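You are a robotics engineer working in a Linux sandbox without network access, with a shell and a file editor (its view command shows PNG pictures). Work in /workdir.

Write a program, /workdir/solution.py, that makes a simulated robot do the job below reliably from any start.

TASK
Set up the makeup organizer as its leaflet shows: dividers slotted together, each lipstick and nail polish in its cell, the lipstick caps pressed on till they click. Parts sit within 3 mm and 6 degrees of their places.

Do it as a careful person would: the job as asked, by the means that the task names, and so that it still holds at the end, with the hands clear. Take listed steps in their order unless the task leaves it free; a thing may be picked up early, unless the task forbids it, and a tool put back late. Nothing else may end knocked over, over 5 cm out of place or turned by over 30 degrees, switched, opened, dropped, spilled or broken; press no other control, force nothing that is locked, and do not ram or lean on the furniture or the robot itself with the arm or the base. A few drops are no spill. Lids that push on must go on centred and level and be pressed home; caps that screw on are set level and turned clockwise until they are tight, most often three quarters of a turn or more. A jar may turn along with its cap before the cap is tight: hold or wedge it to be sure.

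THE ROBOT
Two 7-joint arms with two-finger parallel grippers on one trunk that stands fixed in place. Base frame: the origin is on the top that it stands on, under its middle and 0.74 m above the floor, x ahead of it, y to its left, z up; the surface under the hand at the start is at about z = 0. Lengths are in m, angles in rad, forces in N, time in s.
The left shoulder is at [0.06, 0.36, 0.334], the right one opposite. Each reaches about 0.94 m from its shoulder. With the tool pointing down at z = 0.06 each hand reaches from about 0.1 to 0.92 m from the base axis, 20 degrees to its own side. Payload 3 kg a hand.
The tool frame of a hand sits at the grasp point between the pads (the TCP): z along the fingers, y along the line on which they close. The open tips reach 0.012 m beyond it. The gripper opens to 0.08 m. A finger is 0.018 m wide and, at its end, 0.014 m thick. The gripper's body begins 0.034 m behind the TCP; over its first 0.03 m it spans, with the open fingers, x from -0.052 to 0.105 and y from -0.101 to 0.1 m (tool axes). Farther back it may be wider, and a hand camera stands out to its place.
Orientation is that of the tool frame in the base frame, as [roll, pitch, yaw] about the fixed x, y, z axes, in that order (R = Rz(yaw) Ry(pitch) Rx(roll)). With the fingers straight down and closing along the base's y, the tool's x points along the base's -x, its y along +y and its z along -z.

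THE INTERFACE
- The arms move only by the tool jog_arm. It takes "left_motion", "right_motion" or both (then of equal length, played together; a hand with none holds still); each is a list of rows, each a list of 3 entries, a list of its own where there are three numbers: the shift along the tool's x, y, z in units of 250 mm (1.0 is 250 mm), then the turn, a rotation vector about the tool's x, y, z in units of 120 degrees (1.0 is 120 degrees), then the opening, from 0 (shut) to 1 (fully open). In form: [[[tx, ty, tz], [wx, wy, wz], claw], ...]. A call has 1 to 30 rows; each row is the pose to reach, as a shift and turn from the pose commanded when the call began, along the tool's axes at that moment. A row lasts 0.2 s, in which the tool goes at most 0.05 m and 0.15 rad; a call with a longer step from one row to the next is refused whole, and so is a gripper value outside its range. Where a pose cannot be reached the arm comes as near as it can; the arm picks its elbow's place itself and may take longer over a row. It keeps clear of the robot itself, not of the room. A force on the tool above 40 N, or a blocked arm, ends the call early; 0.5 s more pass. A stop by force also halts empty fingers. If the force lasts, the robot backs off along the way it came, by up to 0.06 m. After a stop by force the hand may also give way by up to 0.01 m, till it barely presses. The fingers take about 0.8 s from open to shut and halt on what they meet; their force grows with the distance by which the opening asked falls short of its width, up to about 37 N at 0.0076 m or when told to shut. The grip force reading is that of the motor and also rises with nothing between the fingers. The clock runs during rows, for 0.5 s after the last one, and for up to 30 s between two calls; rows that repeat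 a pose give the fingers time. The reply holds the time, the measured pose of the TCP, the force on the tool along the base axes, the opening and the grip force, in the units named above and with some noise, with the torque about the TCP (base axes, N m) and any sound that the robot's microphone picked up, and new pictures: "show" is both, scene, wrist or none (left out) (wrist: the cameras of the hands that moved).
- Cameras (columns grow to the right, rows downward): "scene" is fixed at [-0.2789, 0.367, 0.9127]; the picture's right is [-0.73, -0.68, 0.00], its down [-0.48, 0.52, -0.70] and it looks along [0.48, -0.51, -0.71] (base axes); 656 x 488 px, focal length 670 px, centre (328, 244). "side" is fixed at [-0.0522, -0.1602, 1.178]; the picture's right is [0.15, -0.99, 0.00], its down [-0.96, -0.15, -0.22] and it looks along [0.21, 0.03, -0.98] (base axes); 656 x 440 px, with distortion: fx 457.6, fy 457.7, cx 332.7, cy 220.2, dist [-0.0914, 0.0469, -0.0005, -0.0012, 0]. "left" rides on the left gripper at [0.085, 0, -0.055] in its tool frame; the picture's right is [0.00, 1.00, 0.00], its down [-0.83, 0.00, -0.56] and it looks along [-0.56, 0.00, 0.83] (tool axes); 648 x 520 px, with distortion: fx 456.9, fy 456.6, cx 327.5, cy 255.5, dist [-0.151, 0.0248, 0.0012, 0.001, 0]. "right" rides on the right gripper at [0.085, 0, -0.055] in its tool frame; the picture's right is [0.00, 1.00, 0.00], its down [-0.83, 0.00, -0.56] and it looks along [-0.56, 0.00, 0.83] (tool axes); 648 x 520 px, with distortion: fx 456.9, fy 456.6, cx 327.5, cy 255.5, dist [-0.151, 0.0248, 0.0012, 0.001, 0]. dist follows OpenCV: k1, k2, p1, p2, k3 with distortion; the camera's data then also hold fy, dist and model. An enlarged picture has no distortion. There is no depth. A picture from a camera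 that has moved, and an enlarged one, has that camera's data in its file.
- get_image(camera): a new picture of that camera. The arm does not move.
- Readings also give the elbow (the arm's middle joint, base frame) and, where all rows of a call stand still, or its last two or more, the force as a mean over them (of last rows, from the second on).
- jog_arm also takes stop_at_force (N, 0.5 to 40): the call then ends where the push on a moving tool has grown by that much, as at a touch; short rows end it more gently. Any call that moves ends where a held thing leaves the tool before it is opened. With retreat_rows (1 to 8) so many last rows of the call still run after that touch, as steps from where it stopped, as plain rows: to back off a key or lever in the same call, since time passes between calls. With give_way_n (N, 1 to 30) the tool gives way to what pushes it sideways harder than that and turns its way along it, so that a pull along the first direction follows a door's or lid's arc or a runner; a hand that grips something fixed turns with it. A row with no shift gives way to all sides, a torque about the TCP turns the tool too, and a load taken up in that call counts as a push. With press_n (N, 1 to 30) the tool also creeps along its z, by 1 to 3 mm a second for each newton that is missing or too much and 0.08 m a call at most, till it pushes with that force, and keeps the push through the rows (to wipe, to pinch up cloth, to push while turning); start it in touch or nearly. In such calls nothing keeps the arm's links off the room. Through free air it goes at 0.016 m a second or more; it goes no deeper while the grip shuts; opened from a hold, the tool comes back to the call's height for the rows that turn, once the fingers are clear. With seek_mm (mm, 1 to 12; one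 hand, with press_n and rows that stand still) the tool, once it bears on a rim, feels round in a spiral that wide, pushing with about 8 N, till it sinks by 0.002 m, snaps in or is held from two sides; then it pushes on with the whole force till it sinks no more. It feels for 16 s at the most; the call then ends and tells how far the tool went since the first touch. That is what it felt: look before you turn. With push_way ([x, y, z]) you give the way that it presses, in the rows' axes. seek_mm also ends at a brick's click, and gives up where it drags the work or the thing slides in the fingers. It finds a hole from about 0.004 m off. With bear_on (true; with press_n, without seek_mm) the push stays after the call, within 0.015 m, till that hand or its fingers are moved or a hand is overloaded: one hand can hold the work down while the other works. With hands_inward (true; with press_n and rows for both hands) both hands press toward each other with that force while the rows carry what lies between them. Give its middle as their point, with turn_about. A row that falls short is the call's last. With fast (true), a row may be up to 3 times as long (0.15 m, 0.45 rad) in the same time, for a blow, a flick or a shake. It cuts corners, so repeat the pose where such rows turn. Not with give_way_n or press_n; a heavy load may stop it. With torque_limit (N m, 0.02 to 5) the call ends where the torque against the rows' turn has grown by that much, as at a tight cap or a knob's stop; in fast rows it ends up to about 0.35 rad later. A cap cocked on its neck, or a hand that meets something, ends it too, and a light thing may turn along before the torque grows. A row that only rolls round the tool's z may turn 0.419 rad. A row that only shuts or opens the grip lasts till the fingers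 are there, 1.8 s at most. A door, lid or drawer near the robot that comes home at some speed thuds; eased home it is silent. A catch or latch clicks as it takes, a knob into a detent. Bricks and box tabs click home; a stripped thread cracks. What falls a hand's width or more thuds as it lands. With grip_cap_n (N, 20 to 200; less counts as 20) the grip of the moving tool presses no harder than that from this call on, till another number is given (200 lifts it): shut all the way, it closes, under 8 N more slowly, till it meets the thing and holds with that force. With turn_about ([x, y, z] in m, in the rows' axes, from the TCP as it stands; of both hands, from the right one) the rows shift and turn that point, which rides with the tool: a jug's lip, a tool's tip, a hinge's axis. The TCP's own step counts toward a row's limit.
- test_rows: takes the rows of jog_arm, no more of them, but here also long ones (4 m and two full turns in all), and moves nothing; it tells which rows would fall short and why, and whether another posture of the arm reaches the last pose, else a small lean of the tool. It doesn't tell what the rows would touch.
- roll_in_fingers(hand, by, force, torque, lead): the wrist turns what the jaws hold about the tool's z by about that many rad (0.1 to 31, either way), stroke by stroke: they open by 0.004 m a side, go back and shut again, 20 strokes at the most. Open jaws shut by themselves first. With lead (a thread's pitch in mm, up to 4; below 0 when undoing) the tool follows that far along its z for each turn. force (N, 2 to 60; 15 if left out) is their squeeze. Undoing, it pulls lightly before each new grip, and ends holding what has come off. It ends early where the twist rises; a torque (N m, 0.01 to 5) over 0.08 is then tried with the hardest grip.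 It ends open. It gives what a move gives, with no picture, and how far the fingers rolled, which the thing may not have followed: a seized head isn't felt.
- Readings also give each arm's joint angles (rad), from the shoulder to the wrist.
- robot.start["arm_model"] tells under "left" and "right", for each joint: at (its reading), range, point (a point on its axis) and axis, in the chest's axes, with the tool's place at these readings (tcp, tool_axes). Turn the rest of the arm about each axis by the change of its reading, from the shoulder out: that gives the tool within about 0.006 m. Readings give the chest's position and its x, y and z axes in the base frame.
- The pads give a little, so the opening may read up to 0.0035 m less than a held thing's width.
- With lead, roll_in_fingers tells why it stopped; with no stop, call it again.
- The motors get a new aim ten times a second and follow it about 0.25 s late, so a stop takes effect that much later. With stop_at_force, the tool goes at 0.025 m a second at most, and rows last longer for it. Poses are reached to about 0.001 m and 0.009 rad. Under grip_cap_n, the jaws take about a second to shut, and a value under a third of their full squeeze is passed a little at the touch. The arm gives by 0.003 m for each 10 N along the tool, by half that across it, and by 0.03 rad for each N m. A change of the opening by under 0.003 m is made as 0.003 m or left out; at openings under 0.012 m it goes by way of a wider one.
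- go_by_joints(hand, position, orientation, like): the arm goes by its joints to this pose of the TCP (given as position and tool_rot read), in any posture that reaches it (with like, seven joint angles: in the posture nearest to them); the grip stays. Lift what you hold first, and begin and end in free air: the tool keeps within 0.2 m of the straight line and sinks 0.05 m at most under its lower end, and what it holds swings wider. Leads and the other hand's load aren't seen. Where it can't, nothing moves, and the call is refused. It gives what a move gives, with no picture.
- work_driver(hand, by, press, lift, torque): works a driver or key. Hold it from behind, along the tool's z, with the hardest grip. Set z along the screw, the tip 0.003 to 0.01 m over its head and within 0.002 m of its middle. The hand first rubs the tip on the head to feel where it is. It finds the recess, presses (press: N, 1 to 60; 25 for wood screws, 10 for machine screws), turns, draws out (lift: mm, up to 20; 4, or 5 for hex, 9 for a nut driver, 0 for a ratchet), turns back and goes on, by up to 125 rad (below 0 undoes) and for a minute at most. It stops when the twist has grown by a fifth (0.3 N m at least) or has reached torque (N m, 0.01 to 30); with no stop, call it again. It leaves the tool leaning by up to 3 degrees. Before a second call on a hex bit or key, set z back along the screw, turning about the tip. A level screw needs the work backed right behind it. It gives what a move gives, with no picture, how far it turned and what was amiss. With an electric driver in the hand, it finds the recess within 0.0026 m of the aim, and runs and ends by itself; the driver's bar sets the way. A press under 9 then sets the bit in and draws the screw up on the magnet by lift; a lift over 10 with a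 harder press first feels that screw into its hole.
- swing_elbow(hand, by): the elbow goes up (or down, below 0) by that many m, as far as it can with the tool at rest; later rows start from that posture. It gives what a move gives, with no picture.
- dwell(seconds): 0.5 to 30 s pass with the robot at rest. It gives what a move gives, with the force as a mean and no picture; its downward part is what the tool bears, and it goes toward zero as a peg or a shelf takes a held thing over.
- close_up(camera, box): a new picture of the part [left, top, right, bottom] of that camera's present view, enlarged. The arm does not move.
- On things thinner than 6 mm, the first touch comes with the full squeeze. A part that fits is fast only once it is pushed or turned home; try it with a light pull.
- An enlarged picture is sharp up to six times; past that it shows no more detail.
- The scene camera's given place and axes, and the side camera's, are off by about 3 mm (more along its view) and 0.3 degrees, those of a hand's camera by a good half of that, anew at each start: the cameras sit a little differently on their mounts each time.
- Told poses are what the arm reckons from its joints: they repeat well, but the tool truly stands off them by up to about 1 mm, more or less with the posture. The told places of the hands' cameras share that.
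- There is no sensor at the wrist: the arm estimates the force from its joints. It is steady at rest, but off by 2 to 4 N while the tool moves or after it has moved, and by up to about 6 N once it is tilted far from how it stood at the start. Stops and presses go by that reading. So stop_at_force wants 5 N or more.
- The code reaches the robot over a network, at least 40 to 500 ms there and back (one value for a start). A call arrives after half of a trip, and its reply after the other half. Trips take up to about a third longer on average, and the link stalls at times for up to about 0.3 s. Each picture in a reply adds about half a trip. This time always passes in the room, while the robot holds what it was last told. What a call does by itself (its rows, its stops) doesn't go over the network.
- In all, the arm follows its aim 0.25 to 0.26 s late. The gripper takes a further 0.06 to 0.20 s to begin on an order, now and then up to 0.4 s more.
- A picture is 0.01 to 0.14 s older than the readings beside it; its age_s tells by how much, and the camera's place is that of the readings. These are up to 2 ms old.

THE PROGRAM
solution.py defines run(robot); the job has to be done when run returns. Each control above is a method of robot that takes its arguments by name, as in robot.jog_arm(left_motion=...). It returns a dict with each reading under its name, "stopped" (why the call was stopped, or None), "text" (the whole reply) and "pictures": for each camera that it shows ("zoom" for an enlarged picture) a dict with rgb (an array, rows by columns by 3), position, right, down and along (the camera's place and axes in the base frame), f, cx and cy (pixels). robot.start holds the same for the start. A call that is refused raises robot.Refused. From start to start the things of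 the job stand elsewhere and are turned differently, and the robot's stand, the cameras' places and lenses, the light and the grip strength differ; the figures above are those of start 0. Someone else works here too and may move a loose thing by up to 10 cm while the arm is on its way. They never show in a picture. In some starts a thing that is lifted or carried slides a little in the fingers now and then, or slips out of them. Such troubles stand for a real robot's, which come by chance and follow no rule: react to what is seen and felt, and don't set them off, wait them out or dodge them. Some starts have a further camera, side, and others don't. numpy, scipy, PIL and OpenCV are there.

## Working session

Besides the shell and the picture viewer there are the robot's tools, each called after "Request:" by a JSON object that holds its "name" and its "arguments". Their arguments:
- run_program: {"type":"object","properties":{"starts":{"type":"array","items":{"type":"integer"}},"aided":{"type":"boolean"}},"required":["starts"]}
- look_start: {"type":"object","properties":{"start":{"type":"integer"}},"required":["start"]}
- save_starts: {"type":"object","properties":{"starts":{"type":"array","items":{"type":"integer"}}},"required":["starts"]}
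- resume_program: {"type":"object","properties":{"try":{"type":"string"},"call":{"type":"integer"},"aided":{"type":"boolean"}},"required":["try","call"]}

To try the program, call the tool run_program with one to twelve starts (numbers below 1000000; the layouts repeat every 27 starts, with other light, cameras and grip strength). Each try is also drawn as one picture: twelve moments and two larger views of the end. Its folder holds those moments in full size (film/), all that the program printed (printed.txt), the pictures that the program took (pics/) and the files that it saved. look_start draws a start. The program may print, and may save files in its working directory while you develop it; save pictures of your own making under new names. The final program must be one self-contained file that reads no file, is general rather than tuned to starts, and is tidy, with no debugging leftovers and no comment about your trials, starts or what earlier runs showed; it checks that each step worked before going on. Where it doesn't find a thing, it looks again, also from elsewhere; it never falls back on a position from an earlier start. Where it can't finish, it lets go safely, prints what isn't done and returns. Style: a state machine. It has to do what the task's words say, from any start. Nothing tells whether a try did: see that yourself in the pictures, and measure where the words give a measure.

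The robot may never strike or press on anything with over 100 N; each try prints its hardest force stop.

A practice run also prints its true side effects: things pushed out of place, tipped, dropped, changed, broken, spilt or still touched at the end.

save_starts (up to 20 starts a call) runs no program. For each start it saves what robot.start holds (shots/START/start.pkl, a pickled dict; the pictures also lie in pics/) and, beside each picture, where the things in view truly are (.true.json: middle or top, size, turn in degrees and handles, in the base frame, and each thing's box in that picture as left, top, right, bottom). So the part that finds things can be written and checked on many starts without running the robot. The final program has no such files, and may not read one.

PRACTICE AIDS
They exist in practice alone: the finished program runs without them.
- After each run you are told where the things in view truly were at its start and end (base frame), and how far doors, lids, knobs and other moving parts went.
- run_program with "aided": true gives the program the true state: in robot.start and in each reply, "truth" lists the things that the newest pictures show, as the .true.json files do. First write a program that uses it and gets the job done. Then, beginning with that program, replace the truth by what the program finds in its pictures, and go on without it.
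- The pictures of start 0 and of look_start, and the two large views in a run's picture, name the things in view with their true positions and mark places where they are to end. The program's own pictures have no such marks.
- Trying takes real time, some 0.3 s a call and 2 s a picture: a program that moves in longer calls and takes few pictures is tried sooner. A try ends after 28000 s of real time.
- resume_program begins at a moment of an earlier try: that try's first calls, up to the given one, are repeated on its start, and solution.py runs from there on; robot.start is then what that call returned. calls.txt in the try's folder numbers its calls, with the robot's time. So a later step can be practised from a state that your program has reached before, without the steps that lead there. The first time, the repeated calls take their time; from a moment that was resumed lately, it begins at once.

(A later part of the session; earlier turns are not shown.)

```bash
cd /workdir/dev; cat src/e_see.py
```

```text
# ---------------------------------------------------------------- pictures

# The hue in degrees, the saturation and the brightness of each material, all against the green mat.
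PALETTE = {
    RED: ((-10, 10), (0.3, 9), (-9, 9)),
    PINK: ((14, 35), (0.3, 1.2), (-1.3, 9)),
    ORANGE: ((-55, -15), (0.36, 9), (-1.5, 9)),
    PURPLE: ((41, 76), (0.2, 9), (-9, 9)),
    GOLD: ((-84, -55), (0.3, 9), (-9, 9)),
    BLACK: ((-200, 200), (-9, 0.55), (-9, -0.85)),
    WOOD: ((-50, -14), (0.26, 0.95), (-9, 0.3)),
    DARK_WOOD: ((-35, 20), (0.15, 0.5), (-9, -0.25)),
    WHITE: ((-15, 50), (0.055, 0.25), (-0.75, 9)),
    LABEL: ((8, 36), (0.15, 0.55), (-9, -0.4))}


def between(values, bounds, softness):
    return np.clip(np.minimum(values - bounds[0], bounds[1] - values) / softness + 0.5, 0, 1)


def sample(image, pixels, method=cv2.INTER_LINEAR):
    """The values of an image at pixels; beyond its edges they are zero."""
    flat = np.clip(pixels.reshape(-1, 2), -10, 2000).astype(np.float32)
    padded = np.zeros((math.ceil(len(flat) / 1024) * 1024 or 1024, 2), np.float32)
    padded[:len(flat)] = flat
    values = cv2.remap(image, padded.reshape(-1, 1024, 2), None, method, borderMode=cv2.BORDER_CONSTANT)
    return values.reshape(len(padded), -1)[:len(flat)].reshape(pixels.shape[:-1] + image.shape[2:])


class View:
    """A picture from a hand's camera.

    The camera's place is reckoned from the tool's, so that what it sees and where the hand goes agree.
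    For each pixel, `free` tells how far the sight is not blocked by the robot itself.
    """

    FAR = 20.0

    def __init__(self, data, arm, robot_balls):
        self.arm, self.tool = arm, arm.pose
        self.focal = np.array([data["f"], data.get("fy") or data["f"]])
        self.centre = np.array([data["cx"], data["cy"]])
        self.distortion = np.zeros(5) if data.get("dist") is None else np.array(data["dist"], float)
        smooth = cv2.GaussianBlur(np.ascontiguousarray(data["rgb"]).astype(np.float32), (0, 0), 0.7) + 8
        light = smooth.mean(2, keepdims=True)
        self.tones = np.sqrt(np.concatenate([light, 9 * smooth * 80 / light], 2))
        self.free = np.full(smooth.shape[:2], self.FAR, np.float32)
        self.hide_balls(robot_balls)
        self.hide_fingers(arm.gap, 2 * MM if arm.load is None else 0)
        cv2.rectangle(self.free, (0, 0), np.subtract(self.free.shape[::-1], 1), 0, 5)
        self.shares = self.sort_colours(np.log(smooth))

    def mat_tint(self, tints):
        """The mat's colour in this picture. A camera learns it from the table just in front of the robot."""
        rows, columns = np.nonzero(self.free[::6, ::6] == self.FAR)
        few = tints[6 * rows, 6 * columns]
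        if self.arm.mat_tint is None:
            ground = self.at_height(6 * np.column_stack([columns, rows]), 0)
            self.arm.mat_tint = np.median(few[(abs(ground[:, X] - 0.27) < 0.17) & (abs(ground[:, Y]) < 0.6)], 0)
        green = few[norm(few[:, :2] - self.arm.mat_tint[:2]) < 0.04]
        return np.median(green, 0) if len(green) > 200 else self.arm.mat_tint

    def sort_colours(self, logs):
        """For each material, from 0 to 255, whether a pixel has its colour."""
        tints = np.dstack([logs[..., 0] - logs[..., 1], logs[..., 2] - logs[..., 1], logs.mean(2)])
        red, blue, light = cv2.split(tints - self.mat_tint(tints))
        hue, saturation = np.degrees(np.arctan2(blue, red)), np.hypot(red, blue)
        shares = {material: between(hue, hues, 5) * between(saturation, strengths, 0.04) * between(light, lights, 0.2)
                  for material, (hues, strengths, lights) in PALETTE.items()}
        shares[MAT] = between(saturation, (-9, 0.05), 0.03) * between(light, (-1.1, 9), 0.3)
        return {material: (255 * share).astype(np.uint8) for material, share in shares.items()}

    def share(self, material, pixels):
        return sample(self.shares[material], pixels) / np.float32(255)

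    def over_mat(self):
        """Which pixels lie within the convex hull of the mat and show nothing of the robot."""
        clear = self.free == self.FAR
        green = cv2.erode(((self.shares[MAT] > 200) & clear).astype(np.uint8), np.ones((5, 5)))
        _, labels, stats, _ = cv2.connectedComponentsWithStats(green)
        hull = ((stats[:, cv2.CC_STAT_AREA] > 1500)[labels] & (green > 0)).astype(np.uint8)
        if hull.any():
            cv2.fillConvexPoly(hull, cv2.convexHull(cv2.findNonZero(hull)), 1)
        return clear & (hull > 0)

    def is_free(self, pixels, distances):
        return sample(self.free, pixels, cv2.INTER_NEAREST) > distances

    def shows(self, points):
        points = np.atleast_2d(points)
        return self.is_free(self.project(points), norm(points - self.eye))

    @property
    def pose(self):
        return self.tool @ CAMERA_MOUNT @ self.arm.mount_error

    @property
    def eye(self):
        return self.pose[:3, 3]

    def project(self, points):
        pose = self.pose
        local = (points - pose[:3, 3]) @ pose[:3, :3]
        flat = local[..., :2] / np.maximum(local[..., 2:], 1e-3)
        x, y = flat[..., 0], flat[..., 1]
        k1, k2, p1, p2, k3 = self.distortion
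        square = x * x + y * y
        held = np.minimum(square, 1.5)
        scale = 1 + held * (k1 + held * (k2 + held * k3))
        bent = np.stack([x * scale + 2 * p1 * x * y + p2 * (square + 2 * x * x),
                         y * scale + p1 * (square + 2 * y * y) + 2 * p2 * x * y], -1)
        return np.where((square < 4)[..., None], bent, 10 * flat) * self.focal + self.centre

    def rays(self, pixels):
        flat = ((np.asarray(pixels, float) - self.centre) / self.focal).reshape(-1, 1, 2)
        if self.distortion.any() and len(flat):
            flat = cv2.undistortPointsIter(flat, np.eye(3), self.distortion, None, None, (1, 8, 0))
        return unit(np.column_stack([flat[:, 0], np.ones(len(flat))])) @ self.pose[:3, :3].T

    def at_height(self, pixels, height):
        rays = self.rays(pixels)
        return self.eye + rays * ((height - self.eye[Z]) / np.minimum(rays[:, Z], -1e-3))[:, None]

    def pixel_size(self, point):
        return norm(point - self.eye) / self.focal[0]

    def hide(self, points, distance=0.0):
        outline = cv2.convexHull(np.clip(self.project(points), -5000, 5000).round().astype(np.int32))
        cv2.fillConvexPoly(self.free, outline, distance)

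    def hide_balls(self, balls):
        pose = self.pose
        rim = rot(Z, np.arange(10) * math.pi / 5)[..., X] @ pose[:3, :3].T
        balls = balls[(balls[:, :3] - pose[:3, 3]) @ pose[:3, Z] > balls[:, 3] + 0.03]
        distances = norm(balls[:, :3] - pose[:3, 3]) - balls[:, 3]
        for k in np.argsort(-distances):
            self.hide(balls[k, :3] + rim * balls[k, 3] * 1.1, distances[k])

    def hide_fingers(self, gap, margin):
        for side in (-1, 1):
            inner = side * (gap / 2 - margin)
            for box in ([(-0.012, inner, -0.013), (0.012, side * (gap / 2 + 0.019), 0.014)],
                        [(-0.013, side * (gap / 2 + 0.001), -0.04), (0.013, side * (gap / 2 + 0.029), -0.006)]):
                self.hide(apply(self.tool, box_corners(np.array([box]))))


class Outline:
    """The edges of a thing that a view shows, each with how the picture changes across it."""

    STEP = 0.5

    def __init__(self, thing, view, others, reach):
        self.view = view
        eye = view.eye
        pixel = view.pixel_size(thing.middle)
        points, directions = thing.shape.edges(apply(inverse(thing.pose), eye), max(4 * pixel, thing.shape.radius / 50))
        placed = apply(thing.pose, points)
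        pixels = view.project(placed)
        along = view.project(apply(thing.pose, points + 1e-4 * directions)) - pixels
        keep = view.shows(placed) & (norm(along) > 0.25e-4 / pixel)
        points, placed, pixels, normals = points[keep], placed[keep], pixels[keep], unit(along[keep])[:, ::-1] * (1, -1)
        things = [thing] + others
        visible = cast_all(things, eye, unit(placed - eye))[0] > norm(placed - eye) - 0.4 * MM
        (depth, material, face), (depth_after, material_after, face_after) = (
            cast_all(things, eye, view.rays(pixels + side * 0.2 * normals)) for side in (-1, 1))
        keep = visible & ((material != material_after) | (face != face_after) | (abs(depth - depth_after) > 2 * MM))
        self.points, self.pixels, self.normals = points[keep], pixels[keep], normals[keep]
        self.offsets = np.arange(-round(reach) - 2, round(reach) + 2.1, self.STEP)
        self.strength = self.edge_strength(norm(placed[keep] - eye))

    def edge_strength(self, distances):
        along = self.normals[:, ::-1] * (1, -1)
        steps = np.concatenate([self.offsets[:1] - self.STEP, self.offsets, self.offsets[-1:] + self.STEP])
        line = self.pixels[:, None] + steps[:, None] * self.normals[:, None]
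        tones = sum(sample(self.view.tones, line + k * along[:, None]) for k in (-1.5, 0, 1.5)) / 3
        change = norm(tones[:, 2:] - tones[:, :-2]) * self.view.is_free(line[:, 1:-1], distances[:, None])
        return change ** 2 / (change.max(1, keepdims=True) ** 2 + 0.35 ** 2)

    def travel(self, pose):
        """How far each point lies along its normal with the thing at another pose, in pixels."""
        return ((self.view.project(apply(pose, self.points)) - self.pixels) * self.normals).sum(1)

    def pull(self, travel, width):
        """For each point, the way to the edge near it and how much that edge counts."""
        away = self.offsets - travel[:, None]
        weights = self.strength ** 1.5 * np.exp(-0.5 * (away / width) ** 2)
        total = weights.sum(1) + 1e-9
        return (weights * away).sum(1) / total, total / (total + 0.3)

    def support(self, travel):
        """For each point, from 0 to 1, whether the picture has an edge right there."""
        return (self.strength * (abs(self.offsets - travel[:, None]) <= 0.75)).max(1)


def fit_edges(thing, views, others, spread, frame=None, reach=2.5 * MM):
    """Move a thing till its edges lie on those in the views, and tell the share of them that do.

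    The spread says how far it may be off along and about the frame's axes. The thing also keeps how well each of
    these six numbers was pinned down.
    """
    frame = shift(*thing.middle) if frame is None else frame
    start = inverse(frame) @ thing.pose
    spread = np.array(spread, float)
    twist = np.zeros(6)
    pixel = min(view.pixel_size(thing.middle) for view in views)
    for search in (max(reach / pixel, 3), 3):
        outlines = [Outline(thing, view, others, search * pixel / view.pixel_size(thing.middle)) for view in views]
        outlines = [outline for outline in outlines if len(outline.points) > 5]
        if not outlines:
            return 0.0
        slopes = [np.column_stack([outline.travel(frame @ twist_pose(twist + step) @ start) for step in 1e-5 * np.eye(6)])
                  / 1e-5 for outline in outlines]
        change = np.zeros(6)
        for width in np.repeat(np.geomspace(search / 2, 1.0, 6), 3):
            information, push = np.diag(spread ** -2), -(twist + change) / spread ** 2
            for outline, slope in zip(outlines, slopes):
                way, weight = outline.pull(slope @ change, width)
                weighted = slope.T * weight / 4
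                information += weighted @ slope
                push += weighted @ way
            change += np.linalg.solve(information, push) * min(2.0, 1 + 1 / width ** 2)
        twist += change
        thing.pose = frame @ twist_pose(twist) @ start
    thing.information = information
    support = np.concatenate([outline.support(slope @ change) for outline, slope in zip(outlines, slopes)])
    upright = np.concatenate([abs(outline.normals[:, X]) > 0.7 for outline in outlines])
    return np.mean([support[these].sum() / max(4, these.sum()) for these in (upright, ~upright)])


class Likeness:
    """How much better a view's colours agree with a thing than with what lies behind it."""

    def __init__(self, thing, view, others, grid):
        self.view, self.main = view, thing.shape.materials[0]
        eye, middle = view.eye, thing.middle
        sideways = unit(np.cross(middle - eye, (0.8, 0.6, 0)))
        steps = np.linspace(-1.2, 1.2, grid) * thing.shape.radius
        points = middle + steps[:, None, None] * sideways + steps[:, None] * unit(np.cross(middle - eye, sideways))
        rays = unit(points - eye).reshape(-1, 3)
        depth, materials, _ = thing.cast(eye, rays)
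        inside = np.isfinite(depth)
        around = cv2.erode(np.minimum(depth, 9).reshape(grid, grid), np.ones((grid // 20 * 2 + 1,) * 2)).ravel()
        keep = around < 9
        rays, inside, materials = rays[keep], inside[keep], materials[keep]
        depth = np.where(inside, depth[keep], around[keep])
        depth_behind, behind, _ = cast_all(others, eye, rays)
        stands_out = (behind != materials) & ~((behind == DARK_WOOD) & (materials == WOOD))
        keep = np.where(inside, (depth < depth_behind + 1 * MM) & stands_out, behind == MAT)
        self.whole = max(1, inside.sum())
        self.points = (eye + rays * depth[:, None])[keep]
        self.materials, self.behind = np.where(inside, materials, -1)[keep], behind[keep]

    def scores(self, shifts=np.zeros((1, 3))):
        """For each shift of the thing, the evidence for it and the most that there could be."""
        view = self.view
        points = self.points + shifts[:, None]
        pixels = view.project(points)
        shown = view.is_free(pixels, norm(points - view.eye))
        evidence = np.zeros(shown.shape)
        for material, behind in set(zip(self.materials, self.behind)):
            these = (self.materials == material) & (self.behind == behind)
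            if material < 0:
                evidence[:, these] = -view.share(self.main, pixels[:, these])
            else:
                own = view.share(material, pixels[:, these])
                bare = np.maximum(view.share(MAT, pixels[:, these]), view.share(behind, pixels[:, these]))
                evidence[:, these] = 0.1 + 0.9 * own - 1.1 * (1 - own) * bare
        return (evidence * shown).sum(1), shown[:, self.materials >= 0].sum(1)


def judge(thing, views, others):
    """How well the views agree with a thing, from -1 to 1, and how many whole sights of it they add up to."""
    evidence = possible = sights = 0
    for view in views:
        likeness = Likeness(thing, view, others, 51)
        scores, most = likeness.scores(shift_grid(2.5 * view.pixel_size(thing.middle), 1))
        best = scores.argmax()
        evidence, possible, sights = evidence + scores[best], possible + most[best], sights + most[best] / likeness.whole
    return evidence / max(1, possible), sights


def shift_grid(reach, count):
    steps = np.linspace(-reach, reach, 2 * count + 1)
    return np.array([(x, y, 0) for x in steps for y in steps])


def match_colours(thing, views, others, poses, shifts, grid=41):
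    """Put a thing at the best of these poses, each tried with all the shifts."""
    best = (-np.inf, thing.pose)
    for thing.pose in poses:
        scores = sum(Likeness(thing, view, others, grid).scores(shifts)[0] for view in views) - norm(shifts)
        if scores.max() > best[0]:
            best = (scores.max(), shift(*shifts[scores.argmax()]) @ thing.pose)
    thing.pose = best[1]
```

```bash
cd /workdir/dev; cat src/f_find.py
```

```text
# ---------------------------------------------------------------- finding the things

ON_TABLE = (4 * MM, 4 * MM, 0.6 * MM, 0.2 * DEG, 0.2 * DEG, 4 * DEG)
CLEAR_LIKENESS, FAIR_LIKENESS, POOR_LIKENESS = 0.6, 0.33, 0.1
SHARP_FIT, FAIR_FIT = 0.72, 0.42
IN_HAND = (0.8 * MM, 0.5 * MM, 0.7 * MM, 0.3 * DEG, 1 * DEG, 0.4 * DEG)
SLIPS = sorted((0.012 * slide + 0.02 * abs(across) + 0.006 * abs(swing), slide * MM, across * MM, swing * DEG)
               for slide in (0, 2, 4, 6, 8.5, 11) for across in (0, -2, 2)
               for swing in (0, -3, 3, -6, 6, -10, 10, -15, 15, -20, 20, -26, 26))
RACK_SLOTS = [shift(y=y * MM, z=SEAT[RACK]) for y in (60, 20, -20, -60)]


def showing(thing, views):
    """The views that hold some of a thing, those with the most of it first."""
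    counts = [view.shows(apply(thing.pose, thing.shape.skin[::7])).sum() for view in views]
    return [views[k] for k in np.argsort(counts, kind="stable")[::-1] if counts[k]]


class Table:
    """Everything on the table, kept up to date with the pictures."""

    def __init__(self):
        self.leaflet, self.tray, self.rack = Thing(LEAFLET), Thing(TRAY), Thing(RACK)
        dividers = [Thing(LONG), Thing(SHORT), Thing(SHORT), Thing(SHORT)]
        for divider, slot in zip(dividers, RACK_SLOTS):
            divider.base, divider.local = self.rack, slot
        self.parts = dividers + [Thing(kind, None if kind == CAP else colour)
                                 for kind in (POLISH, LIPSTICK, CAP) for colour in COLOURS]

    @property
    def things(self):
        return [self.leaflet, self.tray, self.rack] + self.parts

    def known(self, *but):
        return [thing for thing in self.things if thing.pose is not None and thing not in but]

    def lost(self):
        return [thing for thing in self.things if thing.local is None]

    def riders(self, base):
        return [thing for thing in self.parts if thing.base is base]

    def update(self, views):
        """Check all that is believed against new views, and look for what is lost or has come into view."""
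        unseen = [thing for thing in self.things
                  if thing.pose is not None and thing.base is None and not self.review(thing, views)]
        for thing in self.lost():
            self.find(thing, views)
        for thing in unseen:
            if thing in self.parts:
                self.find_moved(thing, views)

    def review(self, thing, views):
        """Follow a thing that is not quite where it was, or give it up for lost. Tells whether it was in view."""
        views = showing(thing, views)
        likeness, sights = judge(thing, views, self.known(thing))
        if sights < 0.4:
            return False
        if likeness < FAIR_LIKENESS:
            believed = thing.pose
            better, sights = self.settle(thing, views, 8 * MM)
            if better < max(FAIR_LIKENESS, likeness + 0.15) or sights < 0.4:
                thing.pose = believed
                if likeness < POOR_LIKENESS:
                    thing.lose()
        return True

    def measure(self, thing, views):
        """Measure a thing that rests near its believed pose. Tells the share of its edges that were found."""
        thing.level()
        start, others, best = thing.pose, self.known(thing), (0.0, 0.0, thing.pose)
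        reach = max(2.5 * MM, 0.04 * thing.shape.radius)
        for x, y in ((0, 0), (0, 1), (0, -1), (1, 0), (-1, 0)) if views else ():
            thing.pose = shift(*start[:2, :2] @ (x * reach, y * reach)) @ start
            support = fit_edges(thing, views, others, ON_TABLE, reach=reach)
            best = max(best, (support - 0.04 * abs(x + y), support, thing.pose), key=lambda fit: fit[0])
            if best[0] > SHARP_FIT:
                break
        _, support, thing.pose = best
        return support

    def measure_held(self, thing, view):
        """Measure how a thing sits in the fingers, where it may have swung or slid. Tells how sharp the fit is."""
        tool, others = thing.base.pose, self.known(thing)
        down = -tool[Z, :3] * (1, 0, 1)
        best = (0.0, 0.0, thing.hold)
        for doubt, slide, across, swing in SLIPS:
            if best[0] > 0.85 - doubt:
                break
            thing.local = shift(*down * slide + np.cross(down, (0, across, 0))) @ turn(Y, swing) @ thing.hold
            support = fit_edges(thing, [view], others, IN_HAND, tool, 1.5 * MM)
            best = max(best, (support - doubt - 0.06 * (doubt > 0), support, thing.local), key=lambda fit: fit[0])
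        score, support, thing.local = best
        if score < support:
            thing.hold = thing.local
        return support

    def settle(self, thing, views, reach):
        """Measure a thing that may be some way from its believed pose, and judge the result."""
        others = self.known(thing)
        spins = [0] if thing.is_round and thing.stands else [0, -4, 4, -8, 8]
        match_colours(thing, views[:3], others, thing.spun(spins), shift_grid(reach, 4))
        self.measure(thing, views)
        return judge(thing, views, others)

    def find(self, thing, views):
        if thing is self.leaflet:
            return self.find_leaflet(views)
        whole = thing.with_riders(self.riders(thing)) if self.riders(thing) else thing
        thing.pose = self.search(whole, views, self.patches(thing, views), FAIR_LIKENESS)
        return thing.pose is not None

    def find_moved(self, thing, views):
        believed = thing.pose
        patches = [patch for patch in self.patches(thing, views) if norm(patch[0] - thing.middle) < 0.13]
        thing.pose = None
        found = self.search(thing, views, patches, 0.5)
        thing.pose = believed if found is None else found

    def find_leaflet(self, views):
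        leaflet = self.leaflet
        leaflet.pose = shift(0.5, 0, 0) @ turn(Y, 30 * DEG)
        for reach, count, turns in ((0.3, 12, (-10, 0, 10)), (0.03, 5, range(-9, 10, 3)), (0.006, 3, (-1, 0, 1))):
            match_colours(leaflet, views, [], leaflet.spun(turns), shift_grid(reach, count), 25)
        fit_edges(leaflet, views, [], ON_TABLE, reach=8 * MM)
        likeness, sights = judge(leaflet, views, [])
        if likeness < FAIR_LIKENESS or sights < 0.3:
            leaflet.pose = None
        return leaflet.pose is not None

    def patches(self, thing, views):
        """Places on the mat with a thing's colour and no known thing to account for it, the widest first."""
        material, stride, found = thing.shape.materials[0], 3, []
        alike = [other for other in self.known() if other.kind in (LEAFLET, RACK, LONG, SHORT)
                 or material in other.shape.materials or material in (WOOD, DARK_WOOD)]
        for view in views:
            coloured = view.shares[material][::stride, ::stride] > 128
            mask = np.zeros(coloured.shape, np.uint8)
            rows, columns = np.nonzero(coloured & view.over_mat[::stride, ::stride])
            pixels = np.column_stack([columns, rows]) * stride
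            for offset in ((0, 0), (4, 4), (-4, -4), (4, -4), (-4, 4)):
                pixels = pixels[cast_all(alike, view.eye, view.rays(pixels + offset))[1] == MAT]
            mask[pixels[:, 1] // stride, pixels[:, 0] // stride] = 1
            mask = cv2.morphologyEx(mask, cv2.MORPH_CLOSE, np.ones((3, 3)))
            _, _, stats, centres = cv2.connectedComponentsWithStats(mask)
            places = view.at_height(centres[1:] * stride, min(thing.shape.middle[Z], 0.025))
            areas = stats[1:, cv2.CC_STAT_AREA] * (stride * view.pixel_size(places)) ** 2
            found += [(area, place, view) for area, place in zip(areas, places) if area > 0.04 * thing.shape.radius ** 2]
        return [patch[1:] for patch in sorted(found, key=lambda patch: -patch[0])]

    def search(self, thing, views, patches, least):
        """The pose near one of the patches at which the thing agrees best with the views, or None."""
        others, radius = self.known(), thing.shape.radius
        best = (least, None)
        for poses, (place, view) in itertools.product(thing.resting_poses(), patches[:5]):
            seeing = [view] + [other for other in views if other is not view and other.shows(place)[0]]
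            match_colours(thing, seeing[:2], others, [shift(*place[:2]) @ pose for pose in poses],
                          shift_grid(0.55 * radius, 6), 25 if radius < 0.06 else 41)
            likeness, sights = self.settle(thing, seeing, 0.12 * radius)
            if likeness > best[0] and sights > 0.55:
                best = (likeness, thing.pose)
                if likeness > CLEAR_LIKENESS and not (thing.kind == CAP and thing.stands):
                    break
        thing.pose = None
        return best[1]


MOUNT_SPREAD = np.repeat([2 * MM, 0.3 * DEG], 3)
POSTURE_SPREAD = np.repeat([0.35 * MM, 0.06 * DEG], 3)


def calibrate(arm, views, table):
    """Work out from views of the tray how a camera sits on its hand. Tells how far the views disagree."""
    tray, others = table.tray, table.known(table.tray)
    tray.level()
    for reach in (5 * MM, 2 * MM):
        start, frame = tray.pose, shift(*tray.middle)
        weights = np.concatenate([MOUNT_SPREAD, (0.01, 0.01, 0.4 * MM, 0.1 * DEG, 0.1 * DEG, 5 * DEG)]) ** -2
        normal, push = np.diag(weights), -weights * np.r_[twist_between(np.eye(4), arm.mount_error), np.zeros(6)]
        sightings = []
        for view in views:
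            tray.pose = start
            if fit_edges(tray, [view], others, np.repeat([5 * MM, 1 * DEG], 3), reach=reach) > 0.4:
                seen = twist_between(frame, tray.pose @ inverse(start) @ frame)
                weight = np.linalg.inv(np.linalg.inv(tray.information) + np.diag(POSTURE_SPREAD ** 2))
                slope = np.hstack([-adjoint(inverse(frame) @ view.pose), np.eye(6)])
                normal, push = normal + slope.T @ weight @ slope, push + slope.T @ weight @ seen
                sightings.append((slope, seen))
        errors = np.linalg.solve(normal, push)
        arm.mount_error = arm.mount_error @ twist_pose(errors[:6])
        tray.pose = frame @ twist_pose(errors[6:]) @ inverse(frame) @ start
    if len(sightings) < max(4, len(views) - 1):
        return np.inf
    return max(norm((slope @ errors - seen)[:2]) for slope, seen in sightings)
```

```bash
cd /workdir/dev; cat src/g_plan.py
```

```text
# ---------------------------------------------------------------- where the parts belong, and how to get them there

COLUMNS = dict(zip(COLOURS, (-60, -20, 20, 60)))
CIRCLE = np.radians(np.arange(0, 360, 15))
CAP_SEAT, CAP_LOOSE = 36 * MM, 10 * MM
TOLERANCE = {LONG: (2.2 * MM, 3 * DEG), SHORT: (2.2 * MM, 4 * DEG), LIPSTICK: (2.2 * MM, 4 * DEG),
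             POLISH: (2.2 * MM, 4.5 * DEG), CAP: (9 * MM, 10 * DEG)}


class Place:
    """A place in the tray, whose label is at -y. A cap's place is on the lipstick in that cell."""

    def __init__(self, table, kind, colour, x, y, yaws):
        self.table, self.kind, self.colour = table, kind, colour
        self.local, self.yaws = shift(x * MM, y * MM, SEAT[TRAY]), yaws
        self.parts = [part for part in table.parts if part.kind == kind and part.colour in (None, colour)]
        self.lipstick = next((part for part in table.parts
                              if kind == CAP and (part.kind, part.colour) == (LIPSTICK, colour)), None)
        self.name = "cap of the " + self.lipstick.name if kind == CAP else self.parts[0].name

    def poses(self):
        seat = self.table.tray.pose @ self.local
        if self.kind == CAP:
            seat = make_pose(apply(self.lipstick.pose, (0, 0, CAP_SEAT)), seat[:3, :3])
        return [seat @ turn(Z, yaw) for yaw in self.yaws]

    def miss(self, thing):
        """How far a thing is from this place: its middle in metres, and its turn in radians."""
        poses = self.poses()
        if thing.is_round:
            angle = math.acos(min(1, thing.pose[:3, Z] @ poses[0][:3, Z]))
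        else:
            angle = min(norm(twist_between(pose, thing.pose)[3:]) for pose in poses)
        return norm(thing.middle - apply(poses[0], thing.shape.middle)), angle

    def occupant(self):
        tray = self.table.tray
        if tray.pose is None or (self.kind == CAP and self.lipstick.base is not tray):
            return None
        return next((part for part in self.parts if part.base is tray and part in self.table.parts
                     and (np.array(self.miss(part)) < TOLERANCE[self.kind]).all()), None)

    def is_done(self):
        return self.lipstick.kind == CAPPED if self.kind == CAP else self.occupant() is not None


def leaflet_places(table):
    """The places in the order of the leaflet's steps."""
    return ([Place(table, LONG, None, 0, -4, (0, math.pi))]
            + [Place(table, SHORT, None, x, 0, (math.pi / 2,)) for x in (0, -40, 40)]
            + [Place(table, LIPSTICK, colour, x, -20, CIRCLE) for colour, x in COLUMNS.items()]
            + [Place(table, CAP, colour, x, -20, CIRCLE) for colour, x in COLUMNS.items()]
            + [Place(table, POLISH, colour, x, 16, CIRCLE[::6]) for colour, x in COLUMNS.items()])


HOVER = 0.085
PITCHES = np.radians([0, 12, -12, 25, -25, 38, -38, 46, 52])
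RELEASE_PLAY = 7 * MM
TABLE_MARGIN = 2.5 * MM
EASY_POSTURE = 0.25

# Where the fingers may take each kind: towards the camera and up from the foot, the width there (all mm), the cost.
GRIPS = {LONG: [(20, 28, 4, 0), (-20, 28, 4, 0.6), (58, 28, 4, 0.8)], SHORT: [(-18, 28, 4, 0), (18, 28, 4, 0.5)],
         LIPSTICK: [(0, 53, 17.8, 0), (0, 29, 23.6, 0.3)], POLISH: [(0, 65, 17.4, 0), (0, 53, 17.4, 0.3)],
         CAPPED: [(0, 63, 24, 0), (0, 29, 24, 0.3)],
         CAP: [(0, 27, 23.7, 0), (0, 17, 23.7, 0.2), (0, 7, 23.7, 0.4)]}

Grasp = collections.namedtuple("Grasp", "cost thing pose hold width opening")
Reach = collections.namedtuple("Reach", "cost arm pose joints")
Pick = collections.namedtuple("Pick", "cost grasp reach")


def tightness(gap):
    return 80 * max(0, 0.009 - gap)


def tilt(pose):
    """The angle between a tool and straight down."""
    return math.acos(np.clip(-pose[Z, Z], -1, 1))


def around(balls, point, distance=0.3):
    return balls[norm(balls[:, :3] - point) < distance + balls[:, 3]]


def grip_frames(thing):
    """The most upright tool poses that take a thing, each with the width and the cost."""
    pose, found = thing.pose, []
    if thing.is_divider:
        lines = [side * pose[:3, Y] for side in (-1, 1) if abs(pose[Z, Y]) < 0.75]
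    elif abs(pose[Z, Z]) > 0.995:
        lines = rot(Z, CIRCLE + heading(pose[:3, X]))[..., X]
    else:
        lines = [side * unit(np.cross(pose[:3, Z], (0, 0, 1))) for side in (-1, 1)]
    for closing in lines:
        down = unit(closing * closing[Z] - (0, 0, 1))
        axes = np.column_stack([np.cross(closing, down), closing, down])
        side = np.sign(axes[:, X] @ pose[:3, X])
        found += [(make_pose(apply(pose, (side * x * MM, 0, z * MM)), axes), width * MM, cost)
                  for x, z, width, cost in GRIPS[thing.kind]]
    return found


class Planner:
    """Chooses how to take a thing and where to let go of it. It holds for one state of the table."""

    def __init__(self, room, shunned):
        self.room, self.table, self.shunned = room, room.table, shunned
        self.reaches, self.puts = {}, {}

    def reach(self, arm, pose):
        """How an arm comes straight down to a tool pose, or None."""
        key = (arm.name, *pose.round(3).ravel())
        if key not in self.reaches:
            self.reaches[key] = self.room.best_posture(arm, [above(pose, HOVER), pose], shun=self.shunned)
        return self.reaches[key] and Reach(self.reaches[key][0], arm, pose, self.reaches[key][1])

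    def grasps(self, thing, *ignored):
        """The grasps that the surroundings leave room for, the best first."""
        room, own, found = self.room, thing.balls(), []
        balls = around(room.obstacles(*ignored), thing.middle)
        for (frame, width, cost), pitch in itertools.product(grip_frames(thing), PITCHES):
            pose = frame @ turn(Y, pitch)
            rise = max(0, TABLE_MARGIN - room.hand_height(pose, width + 0.02))
            pose = above(pose, rise)
            if rise > 6.5 * MM or box_gap(hand_boxes(width + 3 * MM), pose, own) < 0.8 * MM:
                continue
            gap, opening = max((room.hand_gap(pose, width + play, balls), width + play) for play in (0.009, 0.018))
            hold = inverse(pose) @ thing.pose
            if thing.is_round:
                hold = hold @ turn(Z, heading(hold[Y, :3]) - math.pi / 2)
            if gap > 2 * MM:
                found.append(Grasp(cost + 0.5 * abs(pitch) + tightness(gap), thing, pose, hold, width, opening))
        return sorted(found, key=lambda grasp: grasp.cost)

    def picks(self, grasps, bound=lambda: np.inf):
        """The grasps that an arm can reach, for as long as they may cost less than the bound."""
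        for grasp in grasps:
            if grasp.cost + EASY_POSTURE > bound():
                return
            for arm in self.room.arms:
                reach = self.reach(arm, grasp.pose)
                if reach and grasp.cost + reach.cost < bound():
                    yield Pick(grasp.cost + reach.cost, grasp, reach)

    def put(self, arm, grasp, goals, least_gap):
        """The easiest way to bring a held thing to one of the goals, or None."""
        room, opening, options, best = self.room, grasp.width + RELEASE_PLAY, [], None
        poses = [goal @ inverse(grasp.hold) for goal in goals]
        if tilt(poses[0]) > 55 * DEG or room.hand_height(poses[0], opening) < TABLE_MARGIN - 1 * MM:
            return None
        balls = around(room.obstacles(grasp.thing), goals[0][:3, 3])
        for pose in poses:
            gap = room.hand_gap(pose, opening, balls)
            if gap > least_gap:
                options.append((tightness(gap) + tilt(pose), pose))
        for cost, pose in sorted(options, key=lambda option: option[0]):
            if best and cost + EASY_POSTURE > best.cost:
                break
            reach = self.reach(arm, pose)
            if reach and (best is None or cost + reach.cost < best.cost):
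                best = reach._replace(cost=cost + reach.cost)
        return best

    def put_in(self, arm, grasp, place):
        key = (arm.name, place, *grasp.hold.round(3).ravel())
        if key not in self.puts:
            goals = [above(pose, CAP_LOOSE if place.kind == CAP else 0) for pose in place.poses()]
            self.puts[key] = self.put(arm, grasp, goals, 1.2 * MM)
        return self.puts[key]

    def direct_pick(self, things, place, good_enough=0.0):
        """The best pick from which one of the things can go straight to the place, or None."""
        best = Pick(np.inf, None, None)
        grasps = sorted((grasp for thing in things for grasp in self.grasps(thing)), key=lambda grasp: grasp.cost)
        grasps = [grasp for grasp in grasps if tilt(place.poses()[0] @ inverse(grasp.hold)) < 55 * DEG]
        for pick in self.picks(grasps, lambda: best.cost - EASY_POSTURE if best.cost > good_enough else 0):
            put = self.put_in(pick.reach.arm, pick.grasp, place)
            if put and pick.cost + put.cost < best.cost:
                best = pick._replace(cost=pick.cost + put.cost)
        return best if best.grasp else None

    def free_spots(self, thing):
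        """Open places on the table, the best first."""
        spots = np.array([(x, y) for x in np.arange(0.2, 0.58, 0.025) for y in np.arange(-0.55, 0.4, 0.025)])
        balls = self.room.obstacles(thing)
        balls = balls[balls[:, Z] < 0.2][::5]
        space = np.array([(norm(balls[:, :2] - spot) - balls[:, 3]).min() for spot in spots]) - thing.shape.radius
        score = np.minimum(space, 0.08) - 0.08 * norm(spots - (0.36, -0.05))
        score[space < 0.015] = -np.inf
        found = []
        while len(found) < 5 and np.isfinite(score.max()):
            found.append(spots[score.argmax()])
            score[norm(spots - found[-1]) < 0.12] = -np.inf
        return found

    def set_downs(self, arm, grasp):
        """Ways to put a held thing down on an open place: standing if it can be, else lying in one of many turns."""
        thing = grasp.thing
        lying = [] if thing.is_divider else [turn(axis, side * math.pi / 2) for axis in (Y, X) for side in (-1, 1)]
        for way, spot in itertools.product([np.eye(4)] + lying, self.free_spots(thing)):
            goals = [shift(*spot) @ thing.set_down(turn(Z, yaw) @ way) for yaw in CIRCLE]
            for group in [goals] if way[Z, Z] > 0.5 else [goals[k:k + 3] for k in range(0, len(goals), 3)]:
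                put = abs(way[Z, Y]) < 0.5 or not thing.is_round
                put = put and self.put(arm, grasp, group, 4 * MM)
                if put:
                    yield put

    def put_aside(self, arm, grasp, place):
        """Where to put down a thing that cannot go to its place as it is held, and how much that helps (0 to 2)."""
        thing, best = grasp.thing, (-1, None)
        believed = thing.base, thing.local
        for put in itertools.islice(self.set_downs(arm, grasp), 16):
            if place is None:
                return 2, put
            thing.put_on(None, put.pose @ grasp.hold)
            if self.direct_pick([thing], place, np.inf):
                best = (2, put)
            elif best[0] < 1:
                best = max(best, (int(thing.pose[Z, Z] > 0.95 or self.can_stand_up(thing)), put), key=lambda b: b[0])
            thing.base, thing.local = believed
            if best[0] == 2:
                break
        return best

    def can_stand_up(self, thing):
        return any(True for _ in self.picks([grasp for grasp in self.grasps(thing) if self.stands_up(grasp)]))

    def stands_up(self, grasp):
        return self.room.hand_height(inverse(grasp.hold), grasp.opening) > TABLE_MARGIN - 1 * MM

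    def relay_pick(self, things, place):
        """The best pick from which one of the things can be put down where it is easier to take, or None."""
        best, tried = (-1, None), collections.Counter()
        grasps = [grasp._replace(cost=grasp.cost + (0 if self.stands_up(grasp) else 1.5))
                  for thing in things for grasp in self.grasps(thing)]
        picks = list(itertools.islice(self.picks(sorted(grasps, key=lambda grasp: grasp.cost)), 40))
        for pick in sorted(picks, key=lambda pick: pick.cost):
            sort = (pick.reach.arm, round(pick.grasp.hold[Z, Z], 1), round(pick.grasp.hold[X, Z], 1))
            tried[sort] += 1
            if tried[sort] == 1 and len(tried) <= 5:
                best = max(best, (self.put_aside(pick.reach.arm, pick.grasp, place)[0], pick), key=lambda b: b[0])
                if best[0] == 2:
                    break
        return best[1]

    def clearing_pick(self, things):
        """A pick that takes away a part that stands in the way of one of the things, or None."""
        pairs = [(norm(part.middle - thing.middle), thing, part) for thing in things for part in self.table.parts
                 if part is not thing and part.base is None and part.pose is not None]
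        for must_free in (True, False):
            for distance, thing, part in sorted(pairs, key=lambda pair: pair[0]):
                if distance < 0.13 and (not must_free or any(True for _ in self.picks(self.grasps(thing, part)))):
                    pick = self.relay_pick([part], None)
                    if pick:
                        return pick
        return None
```

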